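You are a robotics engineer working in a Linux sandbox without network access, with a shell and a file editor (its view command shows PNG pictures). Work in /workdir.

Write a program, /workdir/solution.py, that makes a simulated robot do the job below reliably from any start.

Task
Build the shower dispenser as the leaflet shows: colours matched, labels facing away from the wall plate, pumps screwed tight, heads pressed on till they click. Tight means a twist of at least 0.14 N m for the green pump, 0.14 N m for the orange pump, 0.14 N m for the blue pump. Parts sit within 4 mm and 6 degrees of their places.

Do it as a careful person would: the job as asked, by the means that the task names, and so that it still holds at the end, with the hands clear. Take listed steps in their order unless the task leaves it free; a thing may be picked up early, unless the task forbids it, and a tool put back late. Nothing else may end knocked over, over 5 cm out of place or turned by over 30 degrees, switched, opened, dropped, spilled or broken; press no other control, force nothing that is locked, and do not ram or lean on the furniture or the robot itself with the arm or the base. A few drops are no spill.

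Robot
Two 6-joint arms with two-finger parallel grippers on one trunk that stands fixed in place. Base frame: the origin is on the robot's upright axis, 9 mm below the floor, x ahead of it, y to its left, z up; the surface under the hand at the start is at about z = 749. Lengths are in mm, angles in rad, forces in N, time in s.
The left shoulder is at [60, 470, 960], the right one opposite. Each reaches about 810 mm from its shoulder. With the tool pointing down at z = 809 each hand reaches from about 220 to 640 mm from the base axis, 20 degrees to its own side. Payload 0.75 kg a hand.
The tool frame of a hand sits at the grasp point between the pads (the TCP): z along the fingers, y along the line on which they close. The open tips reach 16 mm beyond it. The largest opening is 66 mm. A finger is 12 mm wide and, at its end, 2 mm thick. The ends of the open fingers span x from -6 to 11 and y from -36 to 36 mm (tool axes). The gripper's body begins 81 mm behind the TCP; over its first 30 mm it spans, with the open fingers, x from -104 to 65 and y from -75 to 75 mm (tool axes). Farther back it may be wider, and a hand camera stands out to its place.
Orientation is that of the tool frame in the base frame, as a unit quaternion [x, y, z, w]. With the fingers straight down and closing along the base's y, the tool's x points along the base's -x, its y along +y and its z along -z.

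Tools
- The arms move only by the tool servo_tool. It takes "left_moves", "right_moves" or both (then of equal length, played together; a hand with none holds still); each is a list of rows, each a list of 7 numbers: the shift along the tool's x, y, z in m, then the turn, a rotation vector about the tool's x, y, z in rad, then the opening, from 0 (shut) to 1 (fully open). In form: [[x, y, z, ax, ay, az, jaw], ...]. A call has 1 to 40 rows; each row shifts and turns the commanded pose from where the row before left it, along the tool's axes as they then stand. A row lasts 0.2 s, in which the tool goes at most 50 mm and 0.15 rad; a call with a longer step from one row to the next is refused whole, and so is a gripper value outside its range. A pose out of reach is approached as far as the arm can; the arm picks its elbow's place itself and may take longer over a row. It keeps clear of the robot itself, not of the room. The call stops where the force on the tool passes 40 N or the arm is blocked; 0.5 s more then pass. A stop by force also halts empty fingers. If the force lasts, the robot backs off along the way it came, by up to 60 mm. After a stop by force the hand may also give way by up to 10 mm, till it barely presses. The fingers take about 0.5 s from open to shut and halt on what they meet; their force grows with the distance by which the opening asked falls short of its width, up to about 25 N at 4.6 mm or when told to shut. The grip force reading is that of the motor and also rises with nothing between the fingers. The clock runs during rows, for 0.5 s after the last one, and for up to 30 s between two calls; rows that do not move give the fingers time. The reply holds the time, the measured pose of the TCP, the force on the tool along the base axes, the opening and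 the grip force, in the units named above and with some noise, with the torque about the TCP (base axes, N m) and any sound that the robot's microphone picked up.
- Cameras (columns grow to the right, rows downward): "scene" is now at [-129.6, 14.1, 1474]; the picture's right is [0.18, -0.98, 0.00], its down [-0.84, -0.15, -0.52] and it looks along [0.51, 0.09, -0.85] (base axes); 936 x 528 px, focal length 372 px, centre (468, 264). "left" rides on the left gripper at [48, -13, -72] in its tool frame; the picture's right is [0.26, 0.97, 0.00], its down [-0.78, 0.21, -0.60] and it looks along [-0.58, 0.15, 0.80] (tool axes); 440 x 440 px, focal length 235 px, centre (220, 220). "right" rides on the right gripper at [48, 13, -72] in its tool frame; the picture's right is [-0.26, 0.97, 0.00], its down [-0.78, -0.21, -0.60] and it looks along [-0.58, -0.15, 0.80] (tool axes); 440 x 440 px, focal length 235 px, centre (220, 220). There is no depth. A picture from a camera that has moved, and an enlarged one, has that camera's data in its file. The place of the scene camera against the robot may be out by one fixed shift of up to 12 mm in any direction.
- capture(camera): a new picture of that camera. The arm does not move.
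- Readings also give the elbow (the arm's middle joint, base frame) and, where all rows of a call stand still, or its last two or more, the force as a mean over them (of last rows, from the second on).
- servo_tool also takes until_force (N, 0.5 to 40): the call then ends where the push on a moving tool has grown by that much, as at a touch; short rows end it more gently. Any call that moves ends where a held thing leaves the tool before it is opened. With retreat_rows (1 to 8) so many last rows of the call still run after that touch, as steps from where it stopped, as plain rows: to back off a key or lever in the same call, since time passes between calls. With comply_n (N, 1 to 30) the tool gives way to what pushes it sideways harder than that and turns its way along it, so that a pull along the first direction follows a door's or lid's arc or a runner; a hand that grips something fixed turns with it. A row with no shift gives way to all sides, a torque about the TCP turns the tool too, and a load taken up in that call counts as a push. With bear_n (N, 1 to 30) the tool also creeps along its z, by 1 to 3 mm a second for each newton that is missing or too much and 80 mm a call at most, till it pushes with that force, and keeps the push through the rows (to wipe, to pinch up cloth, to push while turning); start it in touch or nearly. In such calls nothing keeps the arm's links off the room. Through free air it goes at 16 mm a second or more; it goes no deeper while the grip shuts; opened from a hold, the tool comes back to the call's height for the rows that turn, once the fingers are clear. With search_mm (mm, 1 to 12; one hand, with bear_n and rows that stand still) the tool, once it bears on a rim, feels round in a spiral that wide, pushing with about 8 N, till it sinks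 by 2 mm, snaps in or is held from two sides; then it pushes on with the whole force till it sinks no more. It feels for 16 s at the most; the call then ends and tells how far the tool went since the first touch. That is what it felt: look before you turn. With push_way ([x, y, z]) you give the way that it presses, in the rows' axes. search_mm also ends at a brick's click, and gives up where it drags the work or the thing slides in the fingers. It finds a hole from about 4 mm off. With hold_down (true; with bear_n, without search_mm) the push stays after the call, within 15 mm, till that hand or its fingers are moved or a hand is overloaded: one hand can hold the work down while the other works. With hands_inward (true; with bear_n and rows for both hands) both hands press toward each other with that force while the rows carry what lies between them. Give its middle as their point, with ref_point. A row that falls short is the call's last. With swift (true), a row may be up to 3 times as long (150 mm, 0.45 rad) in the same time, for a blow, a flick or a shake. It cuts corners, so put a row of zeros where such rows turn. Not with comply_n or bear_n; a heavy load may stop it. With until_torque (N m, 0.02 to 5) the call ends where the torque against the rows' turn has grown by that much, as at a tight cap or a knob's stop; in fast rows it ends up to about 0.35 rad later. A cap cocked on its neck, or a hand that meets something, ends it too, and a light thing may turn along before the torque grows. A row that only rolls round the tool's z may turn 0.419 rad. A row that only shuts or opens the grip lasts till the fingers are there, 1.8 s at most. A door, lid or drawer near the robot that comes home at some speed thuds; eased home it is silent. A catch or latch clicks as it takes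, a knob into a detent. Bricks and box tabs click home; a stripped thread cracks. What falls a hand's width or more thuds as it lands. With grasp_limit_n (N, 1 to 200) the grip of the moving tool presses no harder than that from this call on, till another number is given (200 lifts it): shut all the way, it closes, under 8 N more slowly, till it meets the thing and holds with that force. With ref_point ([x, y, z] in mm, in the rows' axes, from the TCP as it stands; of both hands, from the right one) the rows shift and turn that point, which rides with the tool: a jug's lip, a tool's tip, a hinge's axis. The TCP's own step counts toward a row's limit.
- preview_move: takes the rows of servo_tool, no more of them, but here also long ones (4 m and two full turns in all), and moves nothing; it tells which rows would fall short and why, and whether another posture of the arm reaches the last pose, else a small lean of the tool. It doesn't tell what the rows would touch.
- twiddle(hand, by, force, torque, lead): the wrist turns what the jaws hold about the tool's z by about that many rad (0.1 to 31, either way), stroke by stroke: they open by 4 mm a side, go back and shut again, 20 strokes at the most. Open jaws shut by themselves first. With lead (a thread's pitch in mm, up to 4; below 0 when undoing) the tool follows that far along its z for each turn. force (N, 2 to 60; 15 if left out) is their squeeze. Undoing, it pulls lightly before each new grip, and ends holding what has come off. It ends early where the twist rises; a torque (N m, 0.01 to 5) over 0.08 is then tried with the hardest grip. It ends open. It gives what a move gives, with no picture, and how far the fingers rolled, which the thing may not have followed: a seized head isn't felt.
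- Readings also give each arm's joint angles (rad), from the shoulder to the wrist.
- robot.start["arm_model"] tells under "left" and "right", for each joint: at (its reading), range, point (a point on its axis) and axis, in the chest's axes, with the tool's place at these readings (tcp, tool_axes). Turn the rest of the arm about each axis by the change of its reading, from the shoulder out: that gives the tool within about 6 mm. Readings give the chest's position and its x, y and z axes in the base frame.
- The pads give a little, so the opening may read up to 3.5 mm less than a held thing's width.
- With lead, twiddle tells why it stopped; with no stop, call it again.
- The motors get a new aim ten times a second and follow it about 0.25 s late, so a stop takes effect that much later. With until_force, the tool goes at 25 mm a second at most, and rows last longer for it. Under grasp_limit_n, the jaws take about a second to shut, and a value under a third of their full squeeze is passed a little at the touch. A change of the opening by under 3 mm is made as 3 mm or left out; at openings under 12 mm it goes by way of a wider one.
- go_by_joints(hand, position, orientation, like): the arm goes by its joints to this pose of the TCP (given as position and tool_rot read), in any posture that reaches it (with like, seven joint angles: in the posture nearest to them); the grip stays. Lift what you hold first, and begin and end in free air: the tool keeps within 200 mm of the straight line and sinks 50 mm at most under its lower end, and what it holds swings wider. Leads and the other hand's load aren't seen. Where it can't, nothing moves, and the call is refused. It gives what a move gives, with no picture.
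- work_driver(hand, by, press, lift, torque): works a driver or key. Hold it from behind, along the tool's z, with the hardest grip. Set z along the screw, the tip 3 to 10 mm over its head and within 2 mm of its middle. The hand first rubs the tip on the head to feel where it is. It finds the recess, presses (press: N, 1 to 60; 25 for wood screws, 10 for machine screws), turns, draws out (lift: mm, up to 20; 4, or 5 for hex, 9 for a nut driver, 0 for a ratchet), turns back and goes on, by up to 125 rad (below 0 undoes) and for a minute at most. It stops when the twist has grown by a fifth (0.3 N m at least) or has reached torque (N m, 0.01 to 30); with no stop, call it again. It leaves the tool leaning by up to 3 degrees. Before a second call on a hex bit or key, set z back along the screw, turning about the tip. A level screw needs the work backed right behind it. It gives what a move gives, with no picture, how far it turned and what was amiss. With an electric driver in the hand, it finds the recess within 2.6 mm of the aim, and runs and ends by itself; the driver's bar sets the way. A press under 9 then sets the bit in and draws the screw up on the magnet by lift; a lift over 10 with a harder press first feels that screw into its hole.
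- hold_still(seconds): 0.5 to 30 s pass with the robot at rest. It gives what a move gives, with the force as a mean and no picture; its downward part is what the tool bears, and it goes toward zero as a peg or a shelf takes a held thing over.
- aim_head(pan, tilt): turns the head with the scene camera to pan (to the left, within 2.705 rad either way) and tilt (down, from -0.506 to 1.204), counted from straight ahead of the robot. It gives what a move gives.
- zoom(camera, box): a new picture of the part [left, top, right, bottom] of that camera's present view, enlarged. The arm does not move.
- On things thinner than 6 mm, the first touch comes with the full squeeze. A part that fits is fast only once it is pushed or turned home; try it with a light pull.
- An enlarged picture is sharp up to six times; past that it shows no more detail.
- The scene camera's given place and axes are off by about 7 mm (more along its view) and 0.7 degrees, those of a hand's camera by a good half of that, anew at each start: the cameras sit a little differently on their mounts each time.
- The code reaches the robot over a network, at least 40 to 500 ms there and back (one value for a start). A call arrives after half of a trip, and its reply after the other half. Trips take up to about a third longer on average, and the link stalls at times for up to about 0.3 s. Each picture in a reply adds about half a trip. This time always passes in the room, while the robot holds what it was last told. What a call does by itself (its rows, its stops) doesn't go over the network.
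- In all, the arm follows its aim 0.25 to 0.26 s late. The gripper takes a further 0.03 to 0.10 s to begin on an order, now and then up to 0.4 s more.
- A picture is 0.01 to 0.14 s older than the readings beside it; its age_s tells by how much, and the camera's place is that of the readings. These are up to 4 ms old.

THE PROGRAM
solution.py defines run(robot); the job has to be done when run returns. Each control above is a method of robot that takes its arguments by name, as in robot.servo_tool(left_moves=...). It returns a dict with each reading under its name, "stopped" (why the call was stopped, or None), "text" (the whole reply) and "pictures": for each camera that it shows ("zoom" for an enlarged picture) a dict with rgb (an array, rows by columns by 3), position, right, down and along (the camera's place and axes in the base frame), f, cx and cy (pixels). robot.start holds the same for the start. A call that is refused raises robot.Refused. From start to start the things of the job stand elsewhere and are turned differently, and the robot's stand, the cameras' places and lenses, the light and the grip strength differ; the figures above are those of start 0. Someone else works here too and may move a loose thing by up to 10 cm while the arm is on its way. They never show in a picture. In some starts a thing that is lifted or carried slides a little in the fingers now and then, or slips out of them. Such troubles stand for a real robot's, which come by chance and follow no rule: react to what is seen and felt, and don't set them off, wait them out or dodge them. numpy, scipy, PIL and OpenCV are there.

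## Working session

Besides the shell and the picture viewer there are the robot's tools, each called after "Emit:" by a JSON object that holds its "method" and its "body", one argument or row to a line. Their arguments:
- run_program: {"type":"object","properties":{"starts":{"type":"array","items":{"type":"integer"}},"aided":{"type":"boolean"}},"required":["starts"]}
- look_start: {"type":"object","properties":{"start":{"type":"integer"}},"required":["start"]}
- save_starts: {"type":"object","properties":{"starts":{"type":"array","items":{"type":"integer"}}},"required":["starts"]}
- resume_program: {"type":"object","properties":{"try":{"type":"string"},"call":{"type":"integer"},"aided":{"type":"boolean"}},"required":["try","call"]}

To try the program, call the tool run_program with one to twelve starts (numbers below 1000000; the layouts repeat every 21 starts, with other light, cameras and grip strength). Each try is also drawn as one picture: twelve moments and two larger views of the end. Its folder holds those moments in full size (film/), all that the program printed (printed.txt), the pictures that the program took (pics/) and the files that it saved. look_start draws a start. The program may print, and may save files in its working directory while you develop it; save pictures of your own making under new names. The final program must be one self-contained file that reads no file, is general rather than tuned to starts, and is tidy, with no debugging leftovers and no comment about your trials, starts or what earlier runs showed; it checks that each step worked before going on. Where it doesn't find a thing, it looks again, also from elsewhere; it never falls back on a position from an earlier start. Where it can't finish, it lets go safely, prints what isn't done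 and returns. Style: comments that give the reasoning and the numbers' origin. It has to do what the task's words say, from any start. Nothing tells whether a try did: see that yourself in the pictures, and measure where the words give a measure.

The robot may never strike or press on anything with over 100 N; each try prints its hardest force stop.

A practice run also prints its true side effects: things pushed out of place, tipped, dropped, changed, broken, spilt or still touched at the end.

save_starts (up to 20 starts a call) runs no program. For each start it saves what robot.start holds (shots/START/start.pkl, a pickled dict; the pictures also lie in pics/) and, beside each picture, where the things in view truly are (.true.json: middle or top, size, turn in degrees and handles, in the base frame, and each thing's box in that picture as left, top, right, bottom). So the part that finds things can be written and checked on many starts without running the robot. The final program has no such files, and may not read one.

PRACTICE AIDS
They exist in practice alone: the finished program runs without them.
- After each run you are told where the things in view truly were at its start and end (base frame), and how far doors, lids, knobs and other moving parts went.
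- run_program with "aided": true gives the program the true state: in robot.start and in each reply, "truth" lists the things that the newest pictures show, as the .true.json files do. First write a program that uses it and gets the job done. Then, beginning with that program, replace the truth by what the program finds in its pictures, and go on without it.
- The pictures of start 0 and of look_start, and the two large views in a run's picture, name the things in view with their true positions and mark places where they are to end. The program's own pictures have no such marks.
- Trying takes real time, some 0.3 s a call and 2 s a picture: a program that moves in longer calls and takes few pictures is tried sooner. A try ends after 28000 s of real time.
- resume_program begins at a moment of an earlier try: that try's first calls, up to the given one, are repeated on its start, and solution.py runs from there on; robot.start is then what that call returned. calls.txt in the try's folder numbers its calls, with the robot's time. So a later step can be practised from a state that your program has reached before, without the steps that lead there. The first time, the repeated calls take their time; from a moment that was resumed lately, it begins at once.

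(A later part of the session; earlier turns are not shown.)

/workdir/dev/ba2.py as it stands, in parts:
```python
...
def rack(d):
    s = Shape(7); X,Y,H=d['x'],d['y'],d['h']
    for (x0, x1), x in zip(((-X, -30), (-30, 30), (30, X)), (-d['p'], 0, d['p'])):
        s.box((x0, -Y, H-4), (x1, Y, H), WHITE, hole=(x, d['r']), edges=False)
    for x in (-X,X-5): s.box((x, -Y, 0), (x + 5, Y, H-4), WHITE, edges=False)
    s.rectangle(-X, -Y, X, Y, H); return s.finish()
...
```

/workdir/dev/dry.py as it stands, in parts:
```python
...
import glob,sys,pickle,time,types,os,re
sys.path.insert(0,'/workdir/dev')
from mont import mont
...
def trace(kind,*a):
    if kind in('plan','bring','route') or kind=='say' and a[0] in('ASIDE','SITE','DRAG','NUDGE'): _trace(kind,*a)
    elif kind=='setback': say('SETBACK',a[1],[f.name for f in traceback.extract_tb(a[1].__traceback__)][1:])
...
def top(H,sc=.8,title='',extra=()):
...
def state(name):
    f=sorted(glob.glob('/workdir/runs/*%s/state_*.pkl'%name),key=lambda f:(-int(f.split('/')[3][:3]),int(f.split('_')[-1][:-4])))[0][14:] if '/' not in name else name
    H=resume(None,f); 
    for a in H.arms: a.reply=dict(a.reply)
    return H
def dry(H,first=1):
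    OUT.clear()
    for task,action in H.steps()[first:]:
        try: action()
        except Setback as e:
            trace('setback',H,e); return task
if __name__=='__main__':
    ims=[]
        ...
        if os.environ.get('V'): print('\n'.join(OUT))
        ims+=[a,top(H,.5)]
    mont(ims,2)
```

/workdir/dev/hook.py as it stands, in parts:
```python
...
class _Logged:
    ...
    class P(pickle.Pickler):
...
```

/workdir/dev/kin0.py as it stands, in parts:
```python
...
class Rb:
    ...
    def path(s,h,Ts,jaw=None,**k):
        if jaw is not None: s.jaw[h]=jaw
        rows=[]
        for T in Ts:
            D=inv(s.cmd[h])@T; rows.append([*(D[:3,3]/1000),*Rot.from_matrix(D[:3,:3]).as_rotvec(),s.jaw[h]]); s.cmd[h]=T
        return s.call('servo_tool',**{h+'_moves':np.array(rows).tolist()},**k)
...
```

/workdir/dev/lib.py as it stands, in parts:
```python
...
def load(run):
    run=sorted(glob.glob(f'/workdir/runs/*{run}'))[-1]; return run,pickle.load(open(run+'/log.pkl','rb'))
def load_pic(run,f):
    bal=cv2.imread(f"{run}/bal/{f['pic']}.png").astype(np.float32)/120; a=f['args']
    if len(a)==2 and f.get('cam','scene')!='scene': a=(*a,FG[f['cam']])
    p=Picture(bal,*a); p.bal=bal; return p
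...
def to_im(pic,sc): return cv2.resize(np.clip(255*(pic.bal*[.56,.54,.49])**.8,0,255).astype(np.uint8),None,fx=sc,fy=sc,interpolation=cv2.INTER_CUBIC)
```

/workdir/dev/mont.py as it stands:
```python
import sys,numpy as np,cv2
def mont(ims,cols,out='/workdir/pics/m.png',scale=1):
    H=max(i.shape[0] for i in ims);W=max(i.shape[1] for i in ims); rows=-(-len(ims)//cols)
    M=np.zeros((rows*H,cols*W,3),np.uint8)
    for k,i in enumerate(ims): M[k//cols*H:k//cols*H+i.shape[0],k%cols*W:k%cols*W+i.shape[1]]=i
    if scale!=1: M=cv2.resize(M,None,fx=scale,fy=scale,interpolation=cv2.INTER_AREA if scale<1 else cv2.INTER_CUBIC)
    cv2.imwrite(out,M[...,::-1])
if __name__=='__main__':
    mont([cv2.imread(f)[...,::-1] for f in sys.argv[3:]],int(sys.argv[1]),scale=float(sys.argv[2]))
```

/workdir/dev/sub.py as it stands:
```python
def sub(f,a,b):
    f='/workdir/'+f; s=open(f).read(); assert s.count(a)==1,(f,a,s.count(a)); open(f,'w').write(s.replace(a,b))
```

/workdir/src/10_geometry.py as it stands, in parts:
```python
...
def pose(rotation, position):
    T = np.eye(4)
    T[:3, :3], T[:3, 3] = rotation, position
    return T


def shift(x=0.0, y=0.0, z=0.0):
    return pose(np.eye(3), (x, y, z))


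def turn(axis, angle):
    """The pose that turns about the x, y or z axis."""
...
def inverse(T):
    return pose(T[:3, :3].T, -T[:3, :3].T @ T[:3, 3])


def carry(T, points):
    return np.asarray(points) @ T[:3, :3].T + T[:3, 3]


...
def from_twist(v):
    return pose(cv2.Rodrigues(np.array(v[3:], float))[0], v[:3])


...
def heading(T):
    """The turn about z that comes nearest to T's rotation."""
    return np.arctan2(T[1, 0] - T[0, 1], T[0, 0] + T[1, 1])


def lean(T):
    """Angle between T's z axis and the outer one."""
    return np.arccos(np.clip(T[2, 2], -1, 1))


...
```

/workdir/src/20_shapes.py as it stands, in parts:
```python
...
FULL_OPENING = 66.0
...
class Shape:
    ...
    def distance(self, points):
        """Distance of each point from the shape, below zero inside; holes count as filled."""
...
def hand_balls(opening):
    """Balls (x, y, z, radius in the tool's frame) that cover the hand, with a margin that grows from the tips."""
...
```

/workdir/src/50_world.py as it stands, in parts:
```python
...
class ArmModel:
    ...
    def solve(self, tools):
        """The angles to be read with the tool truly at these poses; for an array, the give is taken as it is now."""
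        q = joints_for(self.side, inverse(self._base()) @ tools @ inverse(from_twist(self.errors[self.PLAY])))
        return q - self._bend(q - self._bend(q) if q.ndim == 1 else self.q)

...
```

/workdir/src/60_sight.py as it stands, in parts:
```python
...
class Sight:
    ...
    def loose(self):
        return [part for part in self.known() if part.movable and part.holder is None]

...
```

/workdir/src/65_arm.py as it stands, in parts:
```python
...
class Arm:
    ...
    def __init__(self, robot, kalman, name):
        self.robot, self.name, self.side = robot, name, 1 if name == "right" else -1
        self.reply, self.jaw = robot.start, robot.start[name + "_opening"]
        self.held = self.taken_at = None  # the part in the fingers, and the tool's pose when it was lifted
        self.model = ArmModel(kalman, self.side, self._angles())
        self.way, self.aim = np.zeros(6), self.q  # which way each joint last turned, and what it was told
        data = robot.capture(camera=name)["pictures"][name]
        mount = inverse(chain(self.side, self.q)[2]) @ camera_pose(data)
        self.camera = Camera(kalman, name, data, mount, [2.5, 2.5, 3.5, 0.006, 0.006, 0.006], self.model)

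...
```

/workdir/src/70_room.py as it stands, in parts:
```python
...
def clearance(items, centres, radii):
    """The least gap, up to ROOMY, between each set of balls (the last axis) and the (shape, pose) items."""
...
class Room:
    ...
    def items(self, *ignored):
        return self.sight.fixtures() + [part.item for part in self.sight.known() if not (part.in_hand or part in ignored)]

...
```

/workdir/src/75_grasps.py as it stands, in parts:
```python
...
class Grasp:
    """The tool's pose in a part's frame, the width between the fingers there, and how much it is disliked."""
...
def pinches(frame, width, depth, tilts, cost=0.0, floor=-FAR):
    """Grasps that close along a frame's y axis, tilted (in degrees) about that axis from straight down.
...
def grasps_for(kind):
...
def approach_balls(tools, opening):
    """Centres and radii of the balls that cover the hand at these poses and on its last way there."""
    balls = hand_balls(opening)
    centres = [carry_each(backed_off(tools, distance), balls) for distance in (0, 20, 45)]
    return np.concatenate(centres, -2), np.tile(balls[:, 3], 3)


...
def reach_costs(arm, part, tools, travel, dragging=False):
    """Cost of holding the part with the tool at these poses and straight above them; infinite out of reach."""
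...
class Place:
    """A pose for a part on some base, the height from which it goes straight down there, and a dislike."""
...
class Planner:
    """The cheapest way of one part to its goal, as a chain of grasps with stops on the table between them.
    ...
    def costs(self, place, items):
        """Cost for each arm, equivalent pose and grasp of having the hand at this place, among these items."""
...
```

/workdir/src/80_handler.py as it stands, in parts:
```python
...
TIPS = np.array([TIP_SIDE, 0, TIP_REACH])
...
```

Emit:
{"method": "run_program", "body": {
  "starts": [4,5,6,7,8,10,11,12,13,14],
  "aided": true
}}

```text
start 4: the program ran to its end; ended at 78 s after 33 calls; force stops 0; side effects: none; picture: runs/038_start4/film.png
truly, at the start (base frame, mm): dispenser bracket middle [475.0, -60.0, 780.0], turned 1.0 degrees; shampoo bottle middle [317.0, 155.0, 818.0], turned -155.0 degrees; green collar middle [505.0, -179.0, 750.0], turned -7.0 degrees; conditioner bottle middle [406.0, 153.0, 818.0], turned 103.0 degrees; orange collar middle [566.0, 38.0, 750.0], turned -86.0 degrees; body wash bottle middle [372.0, 57.0, 818.0], turned -108.0 degrees; blue collar middle [493.0, 267.0, 750.0], turned 118.0 degrees; neck plate middle [367.0, -225.0, 753.0], turned -129.0 degrees; green pump middle [411.0, -592.0, 757.0], turned -169.0 degrees; green pump head middle [323.0, -520.0, 754.0], turned 158.0 degrees; orange pump middle [511.0, -194.0, 759.0], turned -27.0 degrees; orange pump head middle [566.0, -404.0, 754.0], turned 65.0 degrees; blue pump middle [320.0, -536.0, 766.0], turned -69.0 degrees; blue pump head middle [501.0, -245.0, 754.0], turned 112.0 degrees; dispenser leaflet middle [737.0, -159.0, 878.0], turned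 -88.0 degrees
truly, at the end (base frame, mm): dispenser bracket middle [475.0, -60.0, 780.0], turned 1.0 degrees; shampoo bottle middle [317.0, 155.0, 818.0], turned -155.0 degrees; green collar middle [505.0, -179.0, 750.0], turned -7.0 degrees; conditioner bottle middle [406.0, 153.0, 818.0], turned 103.0 degrees; orange collar middle [566.0, 38.0, 750.0], turned -86.0 degrees; body wash bottle middle [372.0, 57.0, 818.0], turned -108.0 degrees; blue collar middle [493.0, 267.0, 750.0], turned 118.0 degrees; neck plate middle [367.0, -225.0, 753.0], turned -129.0 degrees; green pump middle [411.0, -592.0, 757.0], turned -169.0 degrees; green pump head middle [323.0, -520.0, 754.0], turned 158.0 degrees; orange pump middle [511.0, -194.0, 759.0], turned -27.0 degrees; orange pump head middle [566.0, -404.0, 754.0], turned 65.0 degrees; blue pump middle [320.0, -536.0, 766.0], turned -69.0 degrees; blue pump head middle [501.0, -245.0, 754.0], turned 112.0 degrees

start 5: the program ran to its end; ended at 77 s after 33 calls; force stops 0; side effects: none; picture: runs/038_start5/film.png
truly, at the start (base frame, mm): dispenser bracket middle [400.0, 127.0, 767.0], turned 148.0 degrees; shampoo bottle middle [582.0, 125.0, 804.0], turned 141.0 degrees; green collar middle [598.0, 265.0, 736.0], turned -168.0 degrees; conditioner bottle middle [569.0, 468.0, 804.0], turned -14.0 degrees; orange collar middle [309.0, 450.0, 736.0], turned -38.0 degrees; body wash bottle middle [387.0, 565.0, 804.0], turned -153.0 degrees; blue collar middle [388.0, 306.0, 736.0], turned 55.0 degrees; neck plate middle [420.0, -124.0, 740.0], turned 10.0 degrees; green pump middle [538.0, -438.0, 744.0], turned 157.0 degrees; green pump head middle [417.0, -381.0, 741.0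], turned 25.0 degrees; orange pump middle [383.0, -166.0, 750.0], turned -112.0 degrees; orange pump head middle [360.0, -16.0, 741.0], turned 97.0 degrees; blue pump middle [483.0, -402.0, 744.0], turned 126.0 degrees; blue pump head middle [554.0, -336.0, 741.0], turned 120.0 degrees
truly, at the end (base frame, mm): dispenser bracket middle [400.0, 127.0, 767.0], turned 148.0 degrees; shampoo bottle middle [582.0, 125.0, 804.0], turned 141.0 degrees; green collar middle [598.0, 265.0, 736.0], turned -168.0 degrees; conditioner bottle middle [569.0, 468.0, 804.0], turned -14.0 degrees; orange collar middle [309.0, 450.0, 736.0], turned -38.0 degrees; body wash bottle middle [387.0, 565.0, 804.0], turned -153.0 degrees; blue collar middle [388.0, 306.0, 736.0], turned 55.0 degrees; neck plate middle [420.0, -124.0, 740.0], turned 10.0 degrees; green pump middle [538.0, -438.0, 744.0], turned 157.0 degrees; green pump head middle [417.0, -381.0, 741.0], turned 25.0 degrees; orange pump middle [383.0, -166.0, 750.0], turned -112.0 degrees; orange pump head middle [360.0, -16.0, 741.0], turned 97.0 degrees; blue pump middle [483.0, -402.0, 744.0], turned 126.0 degrees; blue pump head middle [554.0, -336.0, 741.0], turned 120.0 degrees

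start 6: the program ran to its end; ended at 75 s after 33 calls; force stops 0; side effects: none; picture: runs/038_start6/film.png
truly, at the start (base frame, mm): dispenser bracket middle [432.0, -138.0, 780.0], turned 84.0 degrees; shampoo bottle middle [619.0, 394.0, 817.0], turned 81.0 degrees; green collar middle [396.0, 253.0, 749.0], turned -141.0 degrees; conditioner bottle middle [300.0, 318.0, 817.0], turned -113.0 degrees; orange collar middle [571.0, 150.0, 749.0], turned 139.0 degrees; body wash bottle middle [539.0, 53.0, 817.0], turned 176.0 degrees; blue collar middle [527.0, -74.0, 749.0], turned 174.0 degrees; neck plate middle [292.0, 74.0, 753.0], turned 85.0 degrees; green pump middle [344.0, -174.0, 756.0], turned 137.0 degrees; green pump head middle [385.0, -324.0, 754.0], turned 13.0 degrees; orange pump middle [459.0, -463.0, 756.0], turned -47.0 degrees; orange pump head middle [407.0, -461.0, 754.0], turned 91.0 degrees; blue pump middle [633.0, -337.0, 757.0], turned 157.0 degrees; blue pump head middle [383.0, 68.0, 754.0], turned 95.0 degrees
truly, at the end (base frame, mm): dispenser bracket middle [432.0, -138.0, 780.0], turned 84.0 degrees; shampoo bottle middle [619.0, 394.0, 817.0], turned 81.0 degrees; green collar middle [396.0, 253.0, 749.0], turned -141.0 degrees; conditioner bottle middle [300.0, 318.0, 817.0], turned -113.0 degrees; orange collar middle [571.0, 150.0, 749.0], turned 139.0 degrees; body wash bottle middle [539.0, 53.0, 817.0], turned 176.0 degrees; blue collar middle [527.0, -74.0, 749.0], turned 174.0 degrees; neck plate middle [292.0, 74.0, 753.0], turned 85.0 degrees; green pump middle [344.0, -174.0, 756.0], turned 137.0 degrees; green pump head middle [385.0, -324.0, 754.0], turned 13.0 degrees;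 orange pump middle [459.0, -463.0, 756.0], turned -47.0 degrees; orange pump head middle [407.0, -461.0, 754.0], turned 91.0 degrees; blue pump middle [633.0, -337.0, 757.0], turned 157.0 degrees; blue pump head middle [383.0, 68.0, 754.0], turned 95.0 degrees

start 7: the program ran to its end; ended at 72 s after 33 calls; force stops 0; side effects: none; picture: runs/038_start7/film.png
truly, at the start (base frame, mm): dispenser bracket middle [450.0, -45.0, 771.0], turned -89.0 degrees; shampoo bottle middle [508.0, 161.0, 809.0], turned -53.0 degrees; green collar middle [423.0, 128.0, 741.0], turned -14.0 degrees; conditioner bottle middle [483.0, 272.0, 809.0], turned 104.0 degrees; body wash bottle middle [584.0, -87.0, 809.0], turned -90.0 degrees; blue collar middle [354.0, 245.0, 741.0], turned 107.0 degrees; neck plate middle [308.0, 49.0, 744.0], turned 91.0 degrees; green pump middle [577.0, -371.0, 748.0], turned -133.0 degrees; green pump head middle [366.0, -341.0, 745.0], turned 45.0 degrees; orange pump middle [304.0, -384.0, 748.0], turned 1.0 degrees; orange pump head middle [260.0, -148.0, 745.0], turned 162.0 degrees; blue pump middle [266.0, -69.0, 748.0], turned -147.0 degrees; blue pump head middle [581.0, -198.0, 745.0], turned 14.0 degrees
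truly, at the end (base frame, mm): dispenser bracket middle [450.0, -45.0, 771.0], turned -89.0 degrees; shampoo bottle middle [508.0, 161.0, 809.0], turned -53.0 degrees; green collar middle [423.0, 128.0, 741.0], turned -14.0 degrees; conditioner bottle middle [483.0, 272.0, 809.0], turned 104.0 degrees; orange collar middle [612.0, 338.0, 741.0], turned 8.0 degrees; body wash bottle middle [584.0, -87.0, 809.0], turned -90.0 degrees; blue collar middle [354.0, 245.0, 741.0], turned 107.0 degrees; neck plate middle [308.0, 49.0, 744.0], turned 91.0 degrees; green pump middle [577.0, -371.0, 748.0], turned -133.0 degrees; green pump head middle [366.0, -341.0, 745.0], turned 45.0 degrees; orange pump middle [304.0, -384.0, 748.0], turned 1.0 degrees; orange pump head middle [260.0, -148.0, 745.0], turned 162.0 degrees; blue pump middle [266.0, -69.0, 748.0], turned -147.0 degrees; blue pump head middle [581.0, -198.0, 745.0], turned 14.0 degrees

start 8: the program ran to its end; ended at 180 s after 73 calls; force stops 0; side effects: none; picture: runs/038_start8/film.png
truly, at the start (base frame, mm): dispenser bracket middle [553.0, -83.0, 776.0], turned 104.0 degrees; shampoo bottle middle [593.0, 234.0, 813.0], turned -6.0 degrees; green collar middle [412.0, 137.0, 745.0], turned -20.0 degrees; conditioner bottle middle [341.0, 225.0, 813.0], turned -8.0 degrees; orange collar middle [418.0, 335.0, 745.0], turned -57.0 degrees; body wash bottle middle [558.0, 89.0, 813.0], turned -165.0 degrees; blue collar middle [646.0, 385.0, 745.0], turned -7.0 degrees; neck plate middle [333.0, -12.0, 749.0], turned 113.0 degrees; green pump head middle [532.0, -278.0, 750.0], turned -99.0 degrees; orange pump middle [326.0, -256.0, 753.0], turned -58.0 degrees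; orange pump head middle [390.0, -544.0, 750.0], turned -32.0 degrees; blue pump middle [385.0, -378.0, 753.0], turned -175.0 degrees; blue pump head middle [554.0, -521.0, 750.0], turned 70.0 degrees
truly, at the end (base frame, mm): dispenser bracket middle [553.0, -83.0, 776.0], turned 104.0 degrees; shampoo bottle middle [593.0, 234.0, 813.0], turned -6.0 degrees; green collar middle [412.0, 137.0, 745.0], turned -20.0 degrees; conditioner bottle middle [341.0, 225.0, 813.0], turned -8.0 degrees; orange collar middle [418.0, 335.0, 745.0], turned -57.0 degrees; body wash bottle middle [558.0, 89.0, 813.0], turned -165.0 degrees; blue collar middle [646.0, 385.0, 745.0], turned -7.0 degrees; neck plate middle [333.0, -12.0, 749.0], turned 113.0 degrees; green pump middle [199.0, -452.0, 752.0], turned -16.0 degrees; green pump head middle [532.0, -278.0, 750.0], turned -99.0 degrees; orange pump middle [326.0, -256.0, 753.0], turned -58.0 degrees; orange pump head middle [390.0, -544.0, 750.0], turned -32.0 degrees; blue pump middle [385.0, -378.0, 753.0], turned -175.0 degrees; blue pump head middle [554.0, -521.0, 750.0], turned 70.0 degrees

start 10: the program ran to its end; ended at 70 s after 33 calls; force stops 0; side effects: none; picture: runs/038_start10/film.png
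truly, at the start (base frame, mm): dispenser bracket middle [521.0, -9.0, 774.0], turned 95.0 degrees; shampoo bottle middle [400.0, 151.0, 811.0], turned -11.0 degrees; green collar middle [317.0, 305.0, 743.0], turned 167.0 degrees; conditioner bottle middle [349.0, 54.0, 811.0], turned 67.0 degrees; orange collar middle [574.0, 252.0, 743.0], turned -3.0 degrees; body wash bottle middle [428.0, -76.0, 811.0], turned 161.0 degrees; blue collar middle [445.0, 238.0, 743.0], turned 145.0 degrees; neck plate middle [328.0, -253.0, 747.0], turned -172.0 degrees; green pump middle [386.0, -411.0, 750.0], turned 162.0 degrees; green pump head middle [295.0, -367.0, 748.0], turned 145.0 degrees; orange pump middle [306.0, -542.0, 751.0], turned -81.0 degrees; orange pump head middle [422.0, -595.0, 748.0], turned -94.0 degrees; blue pump middle [590.0, -264.0, 750.0], turned 127.0 degrees; dispenser leaflet middle [765.0, -98.0, 871.0], turned -87.0 degrees
truly, at the end (base frame, mm): dispenser bracket middle [521.0, -9.0, 774.0], turned 95.0 degrees; shampoo bottle middle [400.0, 151.0, 811.0], turned -11.0 degrees; green collar middle [317.0, 305.0, 743.0], turned 167.0 degrees; conditioner bottle middle [349.0, 54.0, 811.0], turned 67.0 degrees; orange collar middle [574.0, 252.0, 743.0], turned -3.0 degrees; body wash bottle middle [428.0, -76.0, 811.0], turned 161.0 degrees; blue collar middle [445.0, 238.0, 743.0], turned 145.0 degrees; neck plate middle [328.0, -253.0, 747.0], turned -172.0 degrees; green pump middle [386.0, -411.0, 750.0], turned 162.0 degrees; green pump head middle [295.0, -367.0, 748.0], turned 145.0 degrees; orange pump middle [306.0, -542.0, 751.0], turned -81.0 degrees; orange pump head middle [422.0, -595.0, 748.0], turned -94.0 degrees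; blue pump middle [590.0, -264.0, 750.0], turned 127.0 degrees; blue pump head middle [562.0, -404.0, 748.0], turned -174.0 degrees

start 11: the program ran to its end; ended at 75 s after 33 calls; force stops 0; side effects: none; picture: runs/038_start11/film.png
truly, at the start (base frame, mm): dispenser bracket middle [462.0, 2.0, 769.0], turned 166.0 degrees; shampoo bottle middle [575.0, 156.0, 806.0], turned 62.0 degrees; green collar middle [450.0, 404.0, 738.0], turned -26.0 degrees; conditioner bottle middle [620.0, 275.0, 806.0], turned -9.0 degrees; orange collar middle [450.0, 280.0, 738.0], turned -116.0 degrees; body wash bottle middle [397.0, 189.0, 806.0], turned -67.0 degrees; blue collar middle [342.0, 282.0, 738.0], turned -44.0 degrees; neck plate middle [276.0, 30.0, 742.0], turned -96.0 degrees; green pump middle [553.0, -484.0, 745.0], turned -141.0 degrees; green pump head middle [418.0, -479.0, 743.0], turned 164.0 degrees; orange pump middle [391.0, -222.0, 745.0], turned 139.0 degrees; orange pump head middle [444.0, -230.0, 743.0], turned -86.0 degrees; blue pump middle [358.0, -229.0, 745.0], turned 118.0 degrees; blue pump head middle [566.0, -134.0, 743.0], turned 18.0 degrees
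truly, at the end (base frame, mm): dispenser bracket middle [462.0, 2.0, 769.0], turned 166.0 degrees; shampoo bottle middle [575.0, 156.0, 806.0], turned 62.0 degrees; green collar middle [450.0, 404.0, 738.0], turned -26.0 degrees; conditioner bottle middle [620.0, 275.0, 806.0], turned -9.0 degrees; orange collar middle [450.0, 280.0, 738.0], turned -116.0 degrees; body wash bottle middle [397.0, 189.0, 806.0], turned -67.0 degrees; blue collar middle [342.0, 282.0, 738.0], turned -44.0 degrees; neck plate middle [276.0, 30.0, 742.0], turned -96.0 degrees; green pump middle [553.0, -484.0, 745.0], turned -141.0 degrees; green pump head middle [418.0, -479.0, 743.0], turned 164.0 degrees; orange pump middle [391.0, -222.0, 745.0], turned 139.0 degrees; orange pump head middle [444.0, -230.0, 743.0], turned -86.0 degrees; blue pump middle [358.0, -229.0, 745.0], turned 118.0 degrees; blue pump head middle [566.0, -134.0, 743.0], turned 18.0 degrees

start 12: the program ran to its end; ended at 72 s after 33 calls; force stops 0; side effects: none; picture: runs/038_start12/film.png
truly, at the start (base frame, mm): dispenser bracket middle [394.0, -108.0, 783.0], turned 67.0 degrees; shampoo bottle middle [391.0, 265.0, 820.0], turned -160.0 degrees; green collar middle [272.0, -9.0, 752.0], turned -71.0 degrees; conditioner bottle middle [517.0, 200.0, 820.0], turned 155.0 degrees; orange collar middle [601.0, 355.0, 752.0], turned -54.0 degrees; body wash bottle middle [431.0, 358.0, 820.0], turned 133.0 degrees; blue collar middle [632.0, 267.0, 752.0], turned 5.0 degrees; neck plate middle [555.0, -110.0, 756.0], turned 82.0 degrees; green pump middle [516.0, -198.0, 767.0], turned 169.0 degrees; green pump head middle [574.0, -412.0, 757.0], turned 117.0 degrees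; orange pump middle [316.0, -469.0, 760.0], turned 144.0 degrees; orange pump head middle [284.0, -128.0, 757.0], turned -87.0 degrees; blue pump middle [271.0, -178.0, 760.0], turned -179.0 degrees; blue pump head middle [264.0, -217.0, 756.0], turned 139.0 degrees
truly, at the end (base frame, mm): dispenser bracket middle [394.0, -108.0, 783.0], turned 67.0 degrees; shampoo bottle middle [391.0, 265.0, 820.0], turned -160.0 degrees; green collar middle [272.0, -9.0, 752.0], turned -71.0 degrees; conditioner bottle middle [517.0, 200.0, 820.0], turned 155.0 degrees; orange collar middle [601.0, 355.0, 752.0], turned -54.0 degrees; body wash bottle middle [431.0, 358.0, 820.0], turned 133.0 degrees; blue collar middle [632.0, 267.0, 752.0], turned 5.0 degrees; neck plate middle [555.0, -110.0, 756.0], turned 82.0 degrees; green pump middle [516.0, -198.0, 767.0], turned 169.0 degrees; green pump head middle [574.0, -412.0, 757.0], turned 117.0 degrees; orange pump middle [316.0, -469.0, 760.0], turned 144.0 degrees; orange pump head middle [284.0, -128.0, 757.0], turned -87.0 degrees; blue pump middle [271.0, -178.0, 760.0], turned -179.0 degrees; blue pump head middle [264.0, -217.0, 756.0], turned 139.0 degrees

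start 13: the program ran to its end; ended at 81 s after 33 calls; force stops 0; side effects: none; picture: runs/038_start13/film.png
truly, at the start (base frame, mm): dispenser bracket middle [552.0, -339.0, 766.0], turned -96.0 degrees; shampoo bottle middle [597.0, -40.0, 804.0], turned 37.0 degrees; green collar middle [481.0, -92.0, 736.0], turned -70.0 degrees; conditioner bottle middle [371.0, 232.0, 804.0], turned 115.0 degrees; orange collar middle [614.0, 55.0, 736.0], turned -22.0 degrees; body wash bottle middle [699.0, 185.0, 804.0], turned -17.0 degrees; blue collar middle [522.0, 362.0, 736.0], turned 71.0 degrees; neck plate middle [388.0, -39.0, 739.0], turned -95.0 degrees; green pump middle [303.0, -410.0, 743.0], turned -66.0 degrees; green pump head middle [265.0, -400.0, 740.0], turned -152.0 degrees; orange pump middle [383.0, -256.0, 743.0], turned -68.0 degrees; orange pump head middle [651.0, -455.0, 740.0], turned -126.0 degrees; blue pump middle [280.0, -309.0, 743.0], turned 19.0 degrees; blue pump head middle [278.0, -246.0, 740.0], turned 157.0 degrees
truly, at the end (base frame, mm): dispenser bracket middle [552.0, -339.0, 766.0], turned -96.0 degrees; shampoo bottle middle [597.0, -40.0, 804.0], turned 37.0 degrees; green collar middle [481.0, -92.0, 736.0], turned -70.0 degrees; conditioner bottle middle [371.0, 232.0, 804.0], turned 115.0 degrees; orange collar middle [614.0, 55.0, 736.0], turned -22.0 degrees; body wash bottle middle [699.0, 185.0, 804.0], turned -17.0 degrees; blue collar middle [522.0, 362.0, 736.0], turned 71.0 degrees; neck plate middle [388.0, -39.0, 739.0], turned -95.0 degrees; green pump middle [303.0, -410.0, 743.0], turned -66.0 degrees; green pump head middle [265.0, -400.0, 740.0], turned -152.0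 degrees; orange pump middle [383.0, -256.0, 743.0], turned -68.0 degrees; orange pump head middle [651.0, -455.0, 740.0], turned -126.0 degrees; blue pump middle [280.0, -309.0, 743.0], turned 19.0 degrees; blue pump head middle [278.0, -246.0, 740.0], turned 157.0 degrees

start 14: the program ran to its end; ended at 1 s after 3 calls; force stops 0; side effects: none; picture: runs/038_start14/film.png
truly, at the start (base frame, mm): dispenser bracket middle [549.0, -133.0, 771.0], turned -80.0 degrees; shampoo bottle middle [712.0, 101.0, 809.0], turned -23.0 degrees; green collar middle [534.0, 96.0, 741.0], turned -74.0 degrees; conditioner bottle middle [599.0, 262.0, 809.0], turned -12.0 degrees; orange collar middle [421.0, 27.0, 741.0], turned -21.0 degrees; body wash bottle middle [632.0, -78.0, 809.0], turned -135.0 degrees; blue collar middle [306.0, 160.0, 741.0], turned -61.0 degrees; neck plate middle [396.0, -140.0, 744.0], turned -78.0 degrees; green pump middle [672.0, -182.0, 748.0], turned -83.0 degrees; green pump head middle [588.0, -318.0, 745.0], turned -153.0 degrees; orange pump middle [382.0, -196.0, 769.0], turned -144.0 degrees; orange pump head middle [479.0, -391.0, 745.0], turned 14.0 degrees; blue pump middle [479.0, -189.0, 759.0], turned 15.0 degrees; blue pump head middle [436.0, -293.0, 745.0], turned 49.0 degrees
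truly, at the end (base frame, mm): dispenser bracket middle [549.0, -133.0, 771.0], turned -80.0 degrees; shampoo bottle middle [712.0, 101.0, 809.0], turned -23.0 degrees; green collar middle [534.0, 96.0, 741.0], turned -74.0 degrees; conditioner bottle middle [599.0, 262.0, 809.0], turned -12.0 degrees; orange collar middle [421.0, 27.0, 741.0], turned -21.0 degrees; body wash bottle middle [632.0, -78.0, 809.0], turned -135.0 degrees; blue collar middle [306.0, 160.0, 741.0], turned -61.0 degrees; neck plate middle [396.0, -140.0, 744.0], turned -78.0 degrees; green pump middle [672.0, -182.0, 748.0], turned -83.0 degrees; green pump head middle [588.0, -318.0, 745.0], turned -153.0 degrees; orange pump middle [382.0, -196.0, 769.0], turned -144.0 degrees; orange pump head middle [479.0, -391.0, 745.0], turned 14.0 degrees; blue pump middle [479.0, -189.0, 759.0], turned 15.0 degrees; blue pump head middle [436.0, -293.0, 745.0], turned 49.0 degrees
ile "solution.py", line 1338, in move
    if stopped := self.play(spaced(self.side, [self.q, *waypoints], pace), touching):
                  ~~~~~~~~~^^^^^^^^^^^^^^^^^^^^^^^^^^^^^^^^^^^^^^^^^^^^^^^^^^^^^^^^^
  File "solution.py", line 1329, in play
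    reply = self.robot.servo_tool(**{self.name + "_moves": rows[first:first + MOST_ROWS]}, **options)
  File "solution.py", line 2460, in f
    r = getattr(s._r, n)(**k); _D['t'] = r.get('t', _D['t'])
           ~~~~~~~~~~~~^^
Refused: 1.0015151515151515 is not a number from 0 to 1
```

```bash
cd /workdir && python3 - <<'E'
import sys; sys.path.insert(0,'/workdir/dev')
from sub import sub
sub('src/65_arm.py','''self.reply, self.jaw = robot.start, robot.start[name + "_opening"]''','''self.reply, self.jaw = robot.start, FULL_OPENING''')
sub('dev/dry.py','''        ims+=[a,top(H,.5)]
    mont(ims,2)''','''''')
sub('dev/dry.py','''        except Setback as e:
            trace('setback',H,e); return task''','''        except Setback as e:
            trace('setback',H,e)
            if 'head' not in task: return task''')
E
grep -E "ERR|SETBACK|SEARCH" runs/038*/trace.txt | cut -c10-150; python3 - <<'E'
import sys; sys.path.insert(0,'/workdir/dev')
from dry import *
mont([top(state('start%d'%s),.36,str(s)) for s in (4,5,6,7,8,10,11,12,13,15,16)],3)
E
(W=70 python3 dev/dry.py start4 start5 start6 start7 start8 > /tmp/a.txt & W=70 python3 dev/dry.py start10 start11 start12 start13 start15 start16; wait; cat /tmp/a.txt)
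```

```text
start11/trace.txt: 33    74 ERR green pump [ 6.5 -3.8 -1.8  0.   1.9] {'name': 'green pump', 'centre': [553.0, -484.0, 745.0], 'size': [34.0,
start12/trace.txt: 33    72 ERR blue head [ 13.6 -14.1  -6.3 -52.6  -7.4] {'name': 'blue pump head', 'centre': [264.0, -217.0, 756.0], 'size'
start8/trace.txt: 40    84   SEARCH green pump [ 552.5 -491.2  751.6]
start8/trace.txt: 42    92   SEARCH green pump [ 676.2 -277.5  751.6]
start8/trace.txt: 44    96   SEARCH green pump [556.2 -63.8 751.6]
start8/trace.txt: 46   100   SEARCH green pump [672.5 266.2 751.6]
start8/trace.txt: 49   110   SEARCH green pump [413.8 262.5 751.6]
start8/trace.txt: 51   113   SEARCH green pump [ 698.8 -191.2  751.6]
start8/trace.txt: 54   125   SEARCH green pump [608.8  90.  751.6]
start8/trace.txt: 54   125   SEARCH green pump [ 683.8 -296.2  751.6]
start8/trace.txt: 56   129   SEARCH green pump [ 462.5 -378.8  751.6]
start8/trace.txt: 58   136   SEARCH green pump [312.5  82.5 751.6]
start8/trace.txt: 60   142   SEARCH green pump [ 563.8 -165.   751.6]
start8/trace.txt: 62   146   SEARCH green pump [ 432.5 -498.8  751.6]
start8/trace.txt: 64   152   SEARCH green pump [ 361.2 -101.2  751.6]
start8/trace.txt: 66   157   SEARCH green pump [ 698.8 -191.2  751.6]
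start8/trace.txt: 68   162   SEARCH green pump [545.   18.8 751.6]
start8/trace.txt: 71   174   SEARCH green pump [368.8 378.8 751.6]
start8/trace.txt: 73   180 ERR green pump False [0. 0. 0.] {'name': 'green pump', 'centre': [199.0, -452.0, 752.0], 'size': [34.0, 34.0, 151.
start8/trace.txt: 73   180 ERR blue head [ -20.5    2.7   -0.3 -166.5    0.1] {'name': 'blue pump head', 'centre': [554.0, -521.0, 750.0], 's
start10 ok 52s relays 4 SITE 6.994991850060684 [ 320. -160.] -90.00000000000001; ASIDE plate;
start11 ok 45s relays 1 SITE 8.29116089281477 [300. 100.] -90.00000000000001; ASIDE plate;
start12 FAILED put the blue pump in 55s relays 3 SITE 8.463408728595606 [420. 120.] 45.0; ASIDE orange bottle; ASIDE green pump; ASIDE blue head; SETBACK no grasp takes the blue head to its place ['fit_pump', 'fit', ;
start13 ok 71s relays 7 SITE 8.348616117843596 [420. 120.] -135.00000000000006; ASIDE plate; ASIDE orange collar;
start15 ok 24s relays 2 SITE 8.949203190787307 [ 340. -120.] 90.0; ASIDE plate; SETBACK no grasp takes the orange head to its place ['fit_head', 'fit'; SETBACK no grasp takes the blue head to its place ['fit_head', 'fit', ;
start16 ok 20s relays 7 SITE 12.346186459705645 [ 480. -300.] -90.00000000000001;
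start4 ok 55s relays 2 SITE 5.279132648273068 [ 300. -120.] -90.00000000000001; ASIDE plate; ASIDE orange pump;
start5 ok 56s relays 3 SITE 2.7285665715508207 [400. 160.] 29.999999999999996; ASIDE orange pump;
start6 ok 47s relays 2 SITE 6.664830573004543 [ 360. -160.] 59.99999999999999; ASIDE green pump;
start7 ok 58s relays 3 SITE 3.1019831266695217 [ 380. -180.] 45.0; TIGHT route 0.89;
start8 FAILED put the green pump in 21s relays 2 SITE 5.372263452284629 [ 360. -100.] 119.99999999999999; ASIDE plate; SETBACK the green pump is nowhere to be seen ['fit_pump', 'fit', 'brin;
```

View /workdir/pics/m.png

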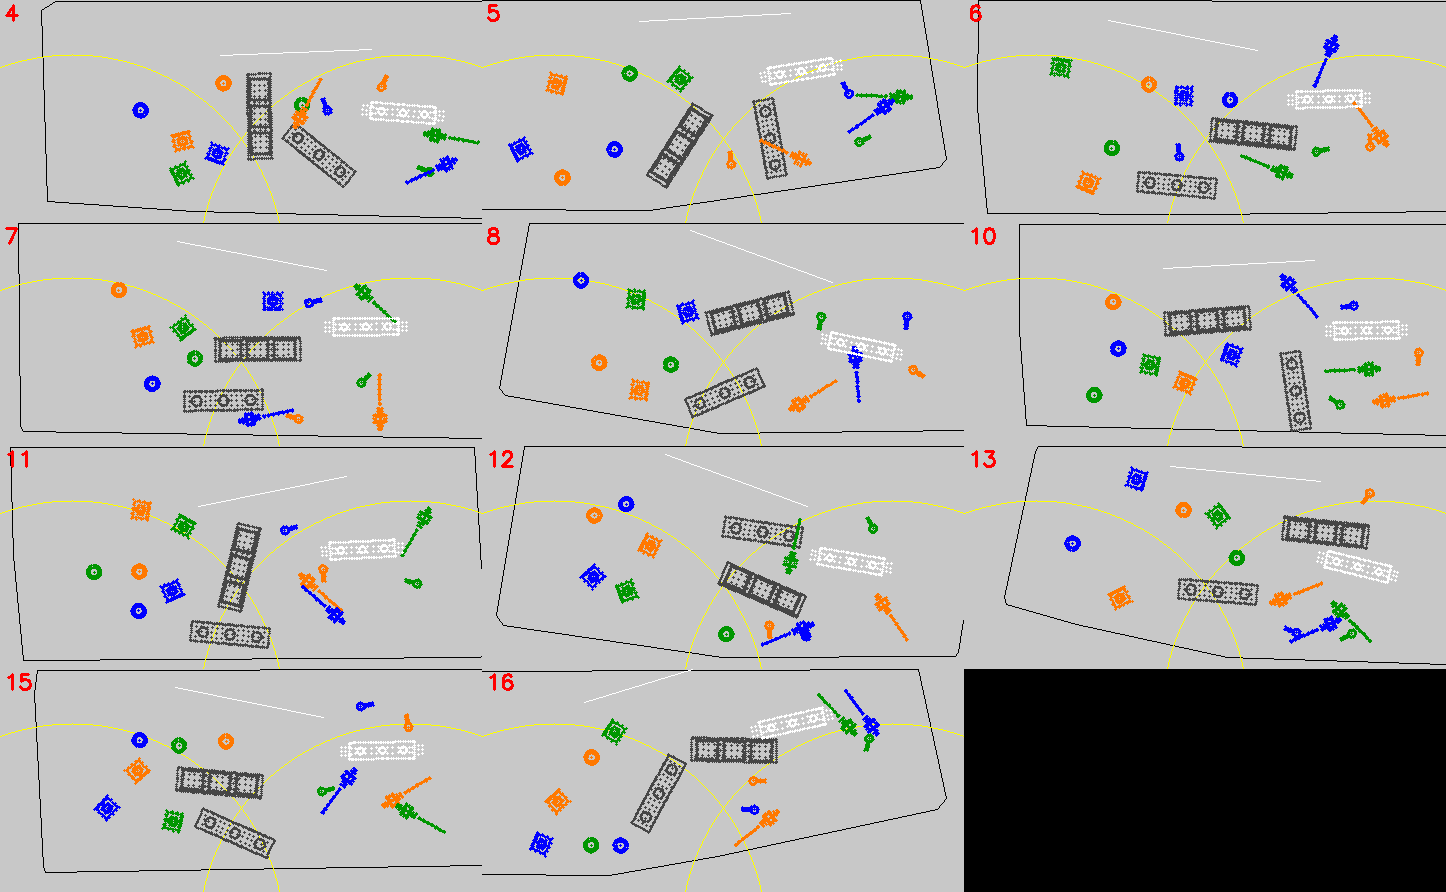

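```bash
cd /workdir && cat > dev/cov2.py <<'E'
from dry import *
def awkward(kind,n,sig):
    R=np.random.default_rng(1); G=grasps_for(kind); out=[]
    for k in range(n):
        g=G[R.integers(len(G))]; v=R.uniform(-1,1,3)*(sig,.15,sig); room=(66-g.width-13)/2; y=R.uniform(-1,1)*room
        h=Grasp(g.tool@shift(*TIPS)@shift(z=-6)@from_twist(np.r_[0,0,0,v])@shift(R.uniform(-3,3),y,6-R.uniform(0,4))@shift(*-TIPS),g.width,np.hypot(v[0],v[2])); h.opening=2*np.ceil(min(66,g.width+13+2*abs(y))/2); h.v=np.r_[np.degrees(v),y]; out.append(h)
    return out
import dry as D
hb=hand_balls
for scale in (1,.85):
  D.hand_balls=functools.lru_cache(lambda o:hb(o)*np.where(hb(o)[:,3:]>20,(1,1,1,scale),1))
  for s,c in((2,2),(15,2),(15,3),(3,2)):
    H=state('start%d'%s); part=H.parts['head',c]; fixed=H.room.items(*H.sight.loose()); t=time.time()
    G=awkward('head',6000,.5); P=Planner(H.room,part,None,G); C=P.costs(Place(part,np.eye(4)),fixed).min((0,1)); ok=np.flatnonzero(np.isfinite(C)); ok=ok[np.argsort(P.dislike[ok])]
    P0=Planner(H.room,part,None,grasps_for('head'))
    print(scale,s,c,'std',np.isfinite(P0.costs(Place(part,np.eye(4)),fixed)).sum(),'awk',len(ok),'%.0fs'%(time.time()-t),[(G[k].width,G[k].v.round(),round(180-np.degrees(lean(part.pose@G[k].tool)))) for k in ok[:3]])
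E
python3 dev/cov2.py | sed 's/array//g'
```

```text
1 2 2 std 0 awk 0 0s []
1 15 2 std 0 awk 0 0s []
1 15 3 std 0 awk 1 0s [(44, ([ -7.,  -0., -21.,  -2.]), 20)]
1 3 2 std 1 awk 74 0s [(22, ([-2.,  6., -1., 10.]), 34), (22, ([ 4., -6., -2., -3.]), 36), (22, ([-0.,  1.,  7.,  3.]), 31)]
0.85 2 2 std 0 awk 0 0s []
0.85 15 2 std 0 awk 0 0s []
0.85 15 3 std 0 awk 3 0s [(44, ([-13.,  -6., -17.,   3.]), 27), (44, ([ -7.,  -0., -21.,  -2.]), 20), (22, ([-25.,   7.,  -4.,  15.]), 25)]
0.85 3 2 std 1 awk 101 0s [(22, ([-0.,  5.,  1., -9.]), 55), (22, ([ 0., -5.,  1., -3.]), 35), (22, ([-2., -5., -0.,  6.]), 35)]
```

```bash
cd /workdir && cat > dev/t16.py <<'E'
from dry import *
H=state('start15'); part=H.parts['head',2]; fixed=H.room.items(*H.sight.loose()); arm=H.arms[1]; rack=H.parts['rack',4]
print(part.pose[:3,3],np.degrees(heading(part.pose)),rack.pose[:3,3],np.degrees(heading(rack.pose)),arm.model.errors[12:15])
for az in(-30,-20,-10,0,10):
  for g in pinches(shift(0,-11.5,14.5)@turn('z',np.radians(az)),44,7,(-50,50)):
    T=part.pose@g.tool
    if T[1,2]<0: continue
    q=arm.model.solve(T); b=hand_balls(g.opening); c=carry(T,b[:,:3]); d=rack.shape.distance(carry(inverse(rack.pose),c))-b[:,3]
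    print(az,T[:3,2],q,reach_costs(arm,part,T,20).round(1),'tab',(c[:,2]-b[:,3]).min().round()-744,'rack',d.min().round(),b[d.argmin()],clearance(fixed,*approach_balls(T,g.opening)).round())
E
python3 dev/t16.py
```

```text
[ 638.6 -465.   743.7] 100.03477190905004 [ 573.4 -391.5  744.2] 91.36690180266676 [-5.6 -4.7  2.8]
-30 [ 0.3  0.7 -0.6] [-0.3  1.1  1.   1.   1.2 -1.9] 1.9 tab 5.0 rack -12.0 [-18.5  42.1 -48.   13.7] -12.0
-30 [ 0.3  0.7 -0.6] [-0.3  1.1  1.   1.   1.2  1.2] 2.0 tab -5.0 rack -12.0 [ 23.5 -42.1 -48.   13.7] -12.0
-20 [ 0.1  0.8 -0.6] [-0.3  1.3  0.7  0.9  1.4 -1.9] inf tab 5.0 rack -7.0 [-18.5  42.1 -48.   13.7] -7.0
-20 [ 0.1  0.8 -0.6] [-0.3  1.3  0.6  0.9  1.4  1.3] inf tab -5.0 rack -7.0 [ 23.5 -42.1 -48.   13.7] -7.0
-10 [-0.   0.8 -0.6] [-0.2  1.4  0.4  0.9  1.7 -1.9] inf tab 5.0 rack 2.0 [-15.2  39.5 -35.   11.1] 2.0
-10 [-0.   0.8 -0.6] [-0.3  1.4  0.4  0.8  1.7  1.3] inf tab -5.0 rack 2.0 [ 20.2 -39.5 -35.   11.1] 2.0
0 [-0.1  0.8 -0.6] [-0.2  1.4  0.4  0.8  1.8 -2. ] inf tab 5.0 rack 9.0 [-15.2  39.5 -35.   11.1] 9.0
0 [-0.1  0.8 -0.6] [-0.2  1.4  0.4  0.8  1.8  1.2] inf tab -5.0 rack 9.0 [ 20.2 -39.5 -35.   11.1] 9.0
10 [-0.3  0.7 -0.6] [-0.2  1.4  0.4  0.8  1.9 -2.1] inf tab 5.0 rack 15.0 [-10.2  35.5 -15.    7. ] 15.0
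10 [-0.3  0.7 -0.6] [-0.2  1.4  0.4  0.8  1.9  1. ] inf tab -5.0 rack 15.0 [ 15.2 -35.5 -15.    7. ] 15.0
```

```bash
cd /workdir && ls runs/038_start8/film | tr '\n' ' '; cd dev; python3 - <<'E'
from lib import *
run,L=load('038_start8'); ids=[]
for i,(n,k,r) in enumerate(L['log']):
    for t in r.get('truth') or []:
        if t['name']=='green pump' and n in('capture','zoom'): print(i+1,n,k.get('camera'),t.get('box')); ids.append(i+1)
ims=[to_im(load_pic(run,dict(pic='%03d'%i,args=(1,(0,0)))),1) for i in ids if __import__('os').path.exists(run+'/bal/%03d.png'%i)][:2]
ims.append(cv2.resize(to_im(load_pic(run,L['fits'][0]),1)[300:,1000:],None,fx=.6,fy=.6))
mont(ims,3)
E
```

```text
00_0s.png 01_9s.png 02_38s.png 03_48s.png 04_65s.png 05_84s.png 06_99s.png 07_113s.png 08_136s.png 09_146s.png 10_168s.png 11_180s.png 12 zoom scene None
14 capture right None
16 capture right None
18 capture right None
20 capture right None
22 capture right None
25 capture left None
27 capture left None
29 capture left None
31 capture left None
33 capture left None
35 zoom scene None
36 zoom scene None
37 zoom scene None
38 zoom scene None
39 zoom scene None
40 zoom scene None
42 capture right None
44 capture right None
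46 capture right None
49 capture left None
51 capture left None
54 capture right None
56 capture right None
58 capture right None
60 capture right None
62 capture right None
64 capture right None
66 capture right None
68 capture right None
71 capture left None
73 capture left None
```

View /workdir/pics/m.png

```text
read_image /workdir/pics/m.png failed: ret.returncode=1, ret.stderr=b'convert: the picture is 6633x942 pixels; each side may be at most 4096\n'
```

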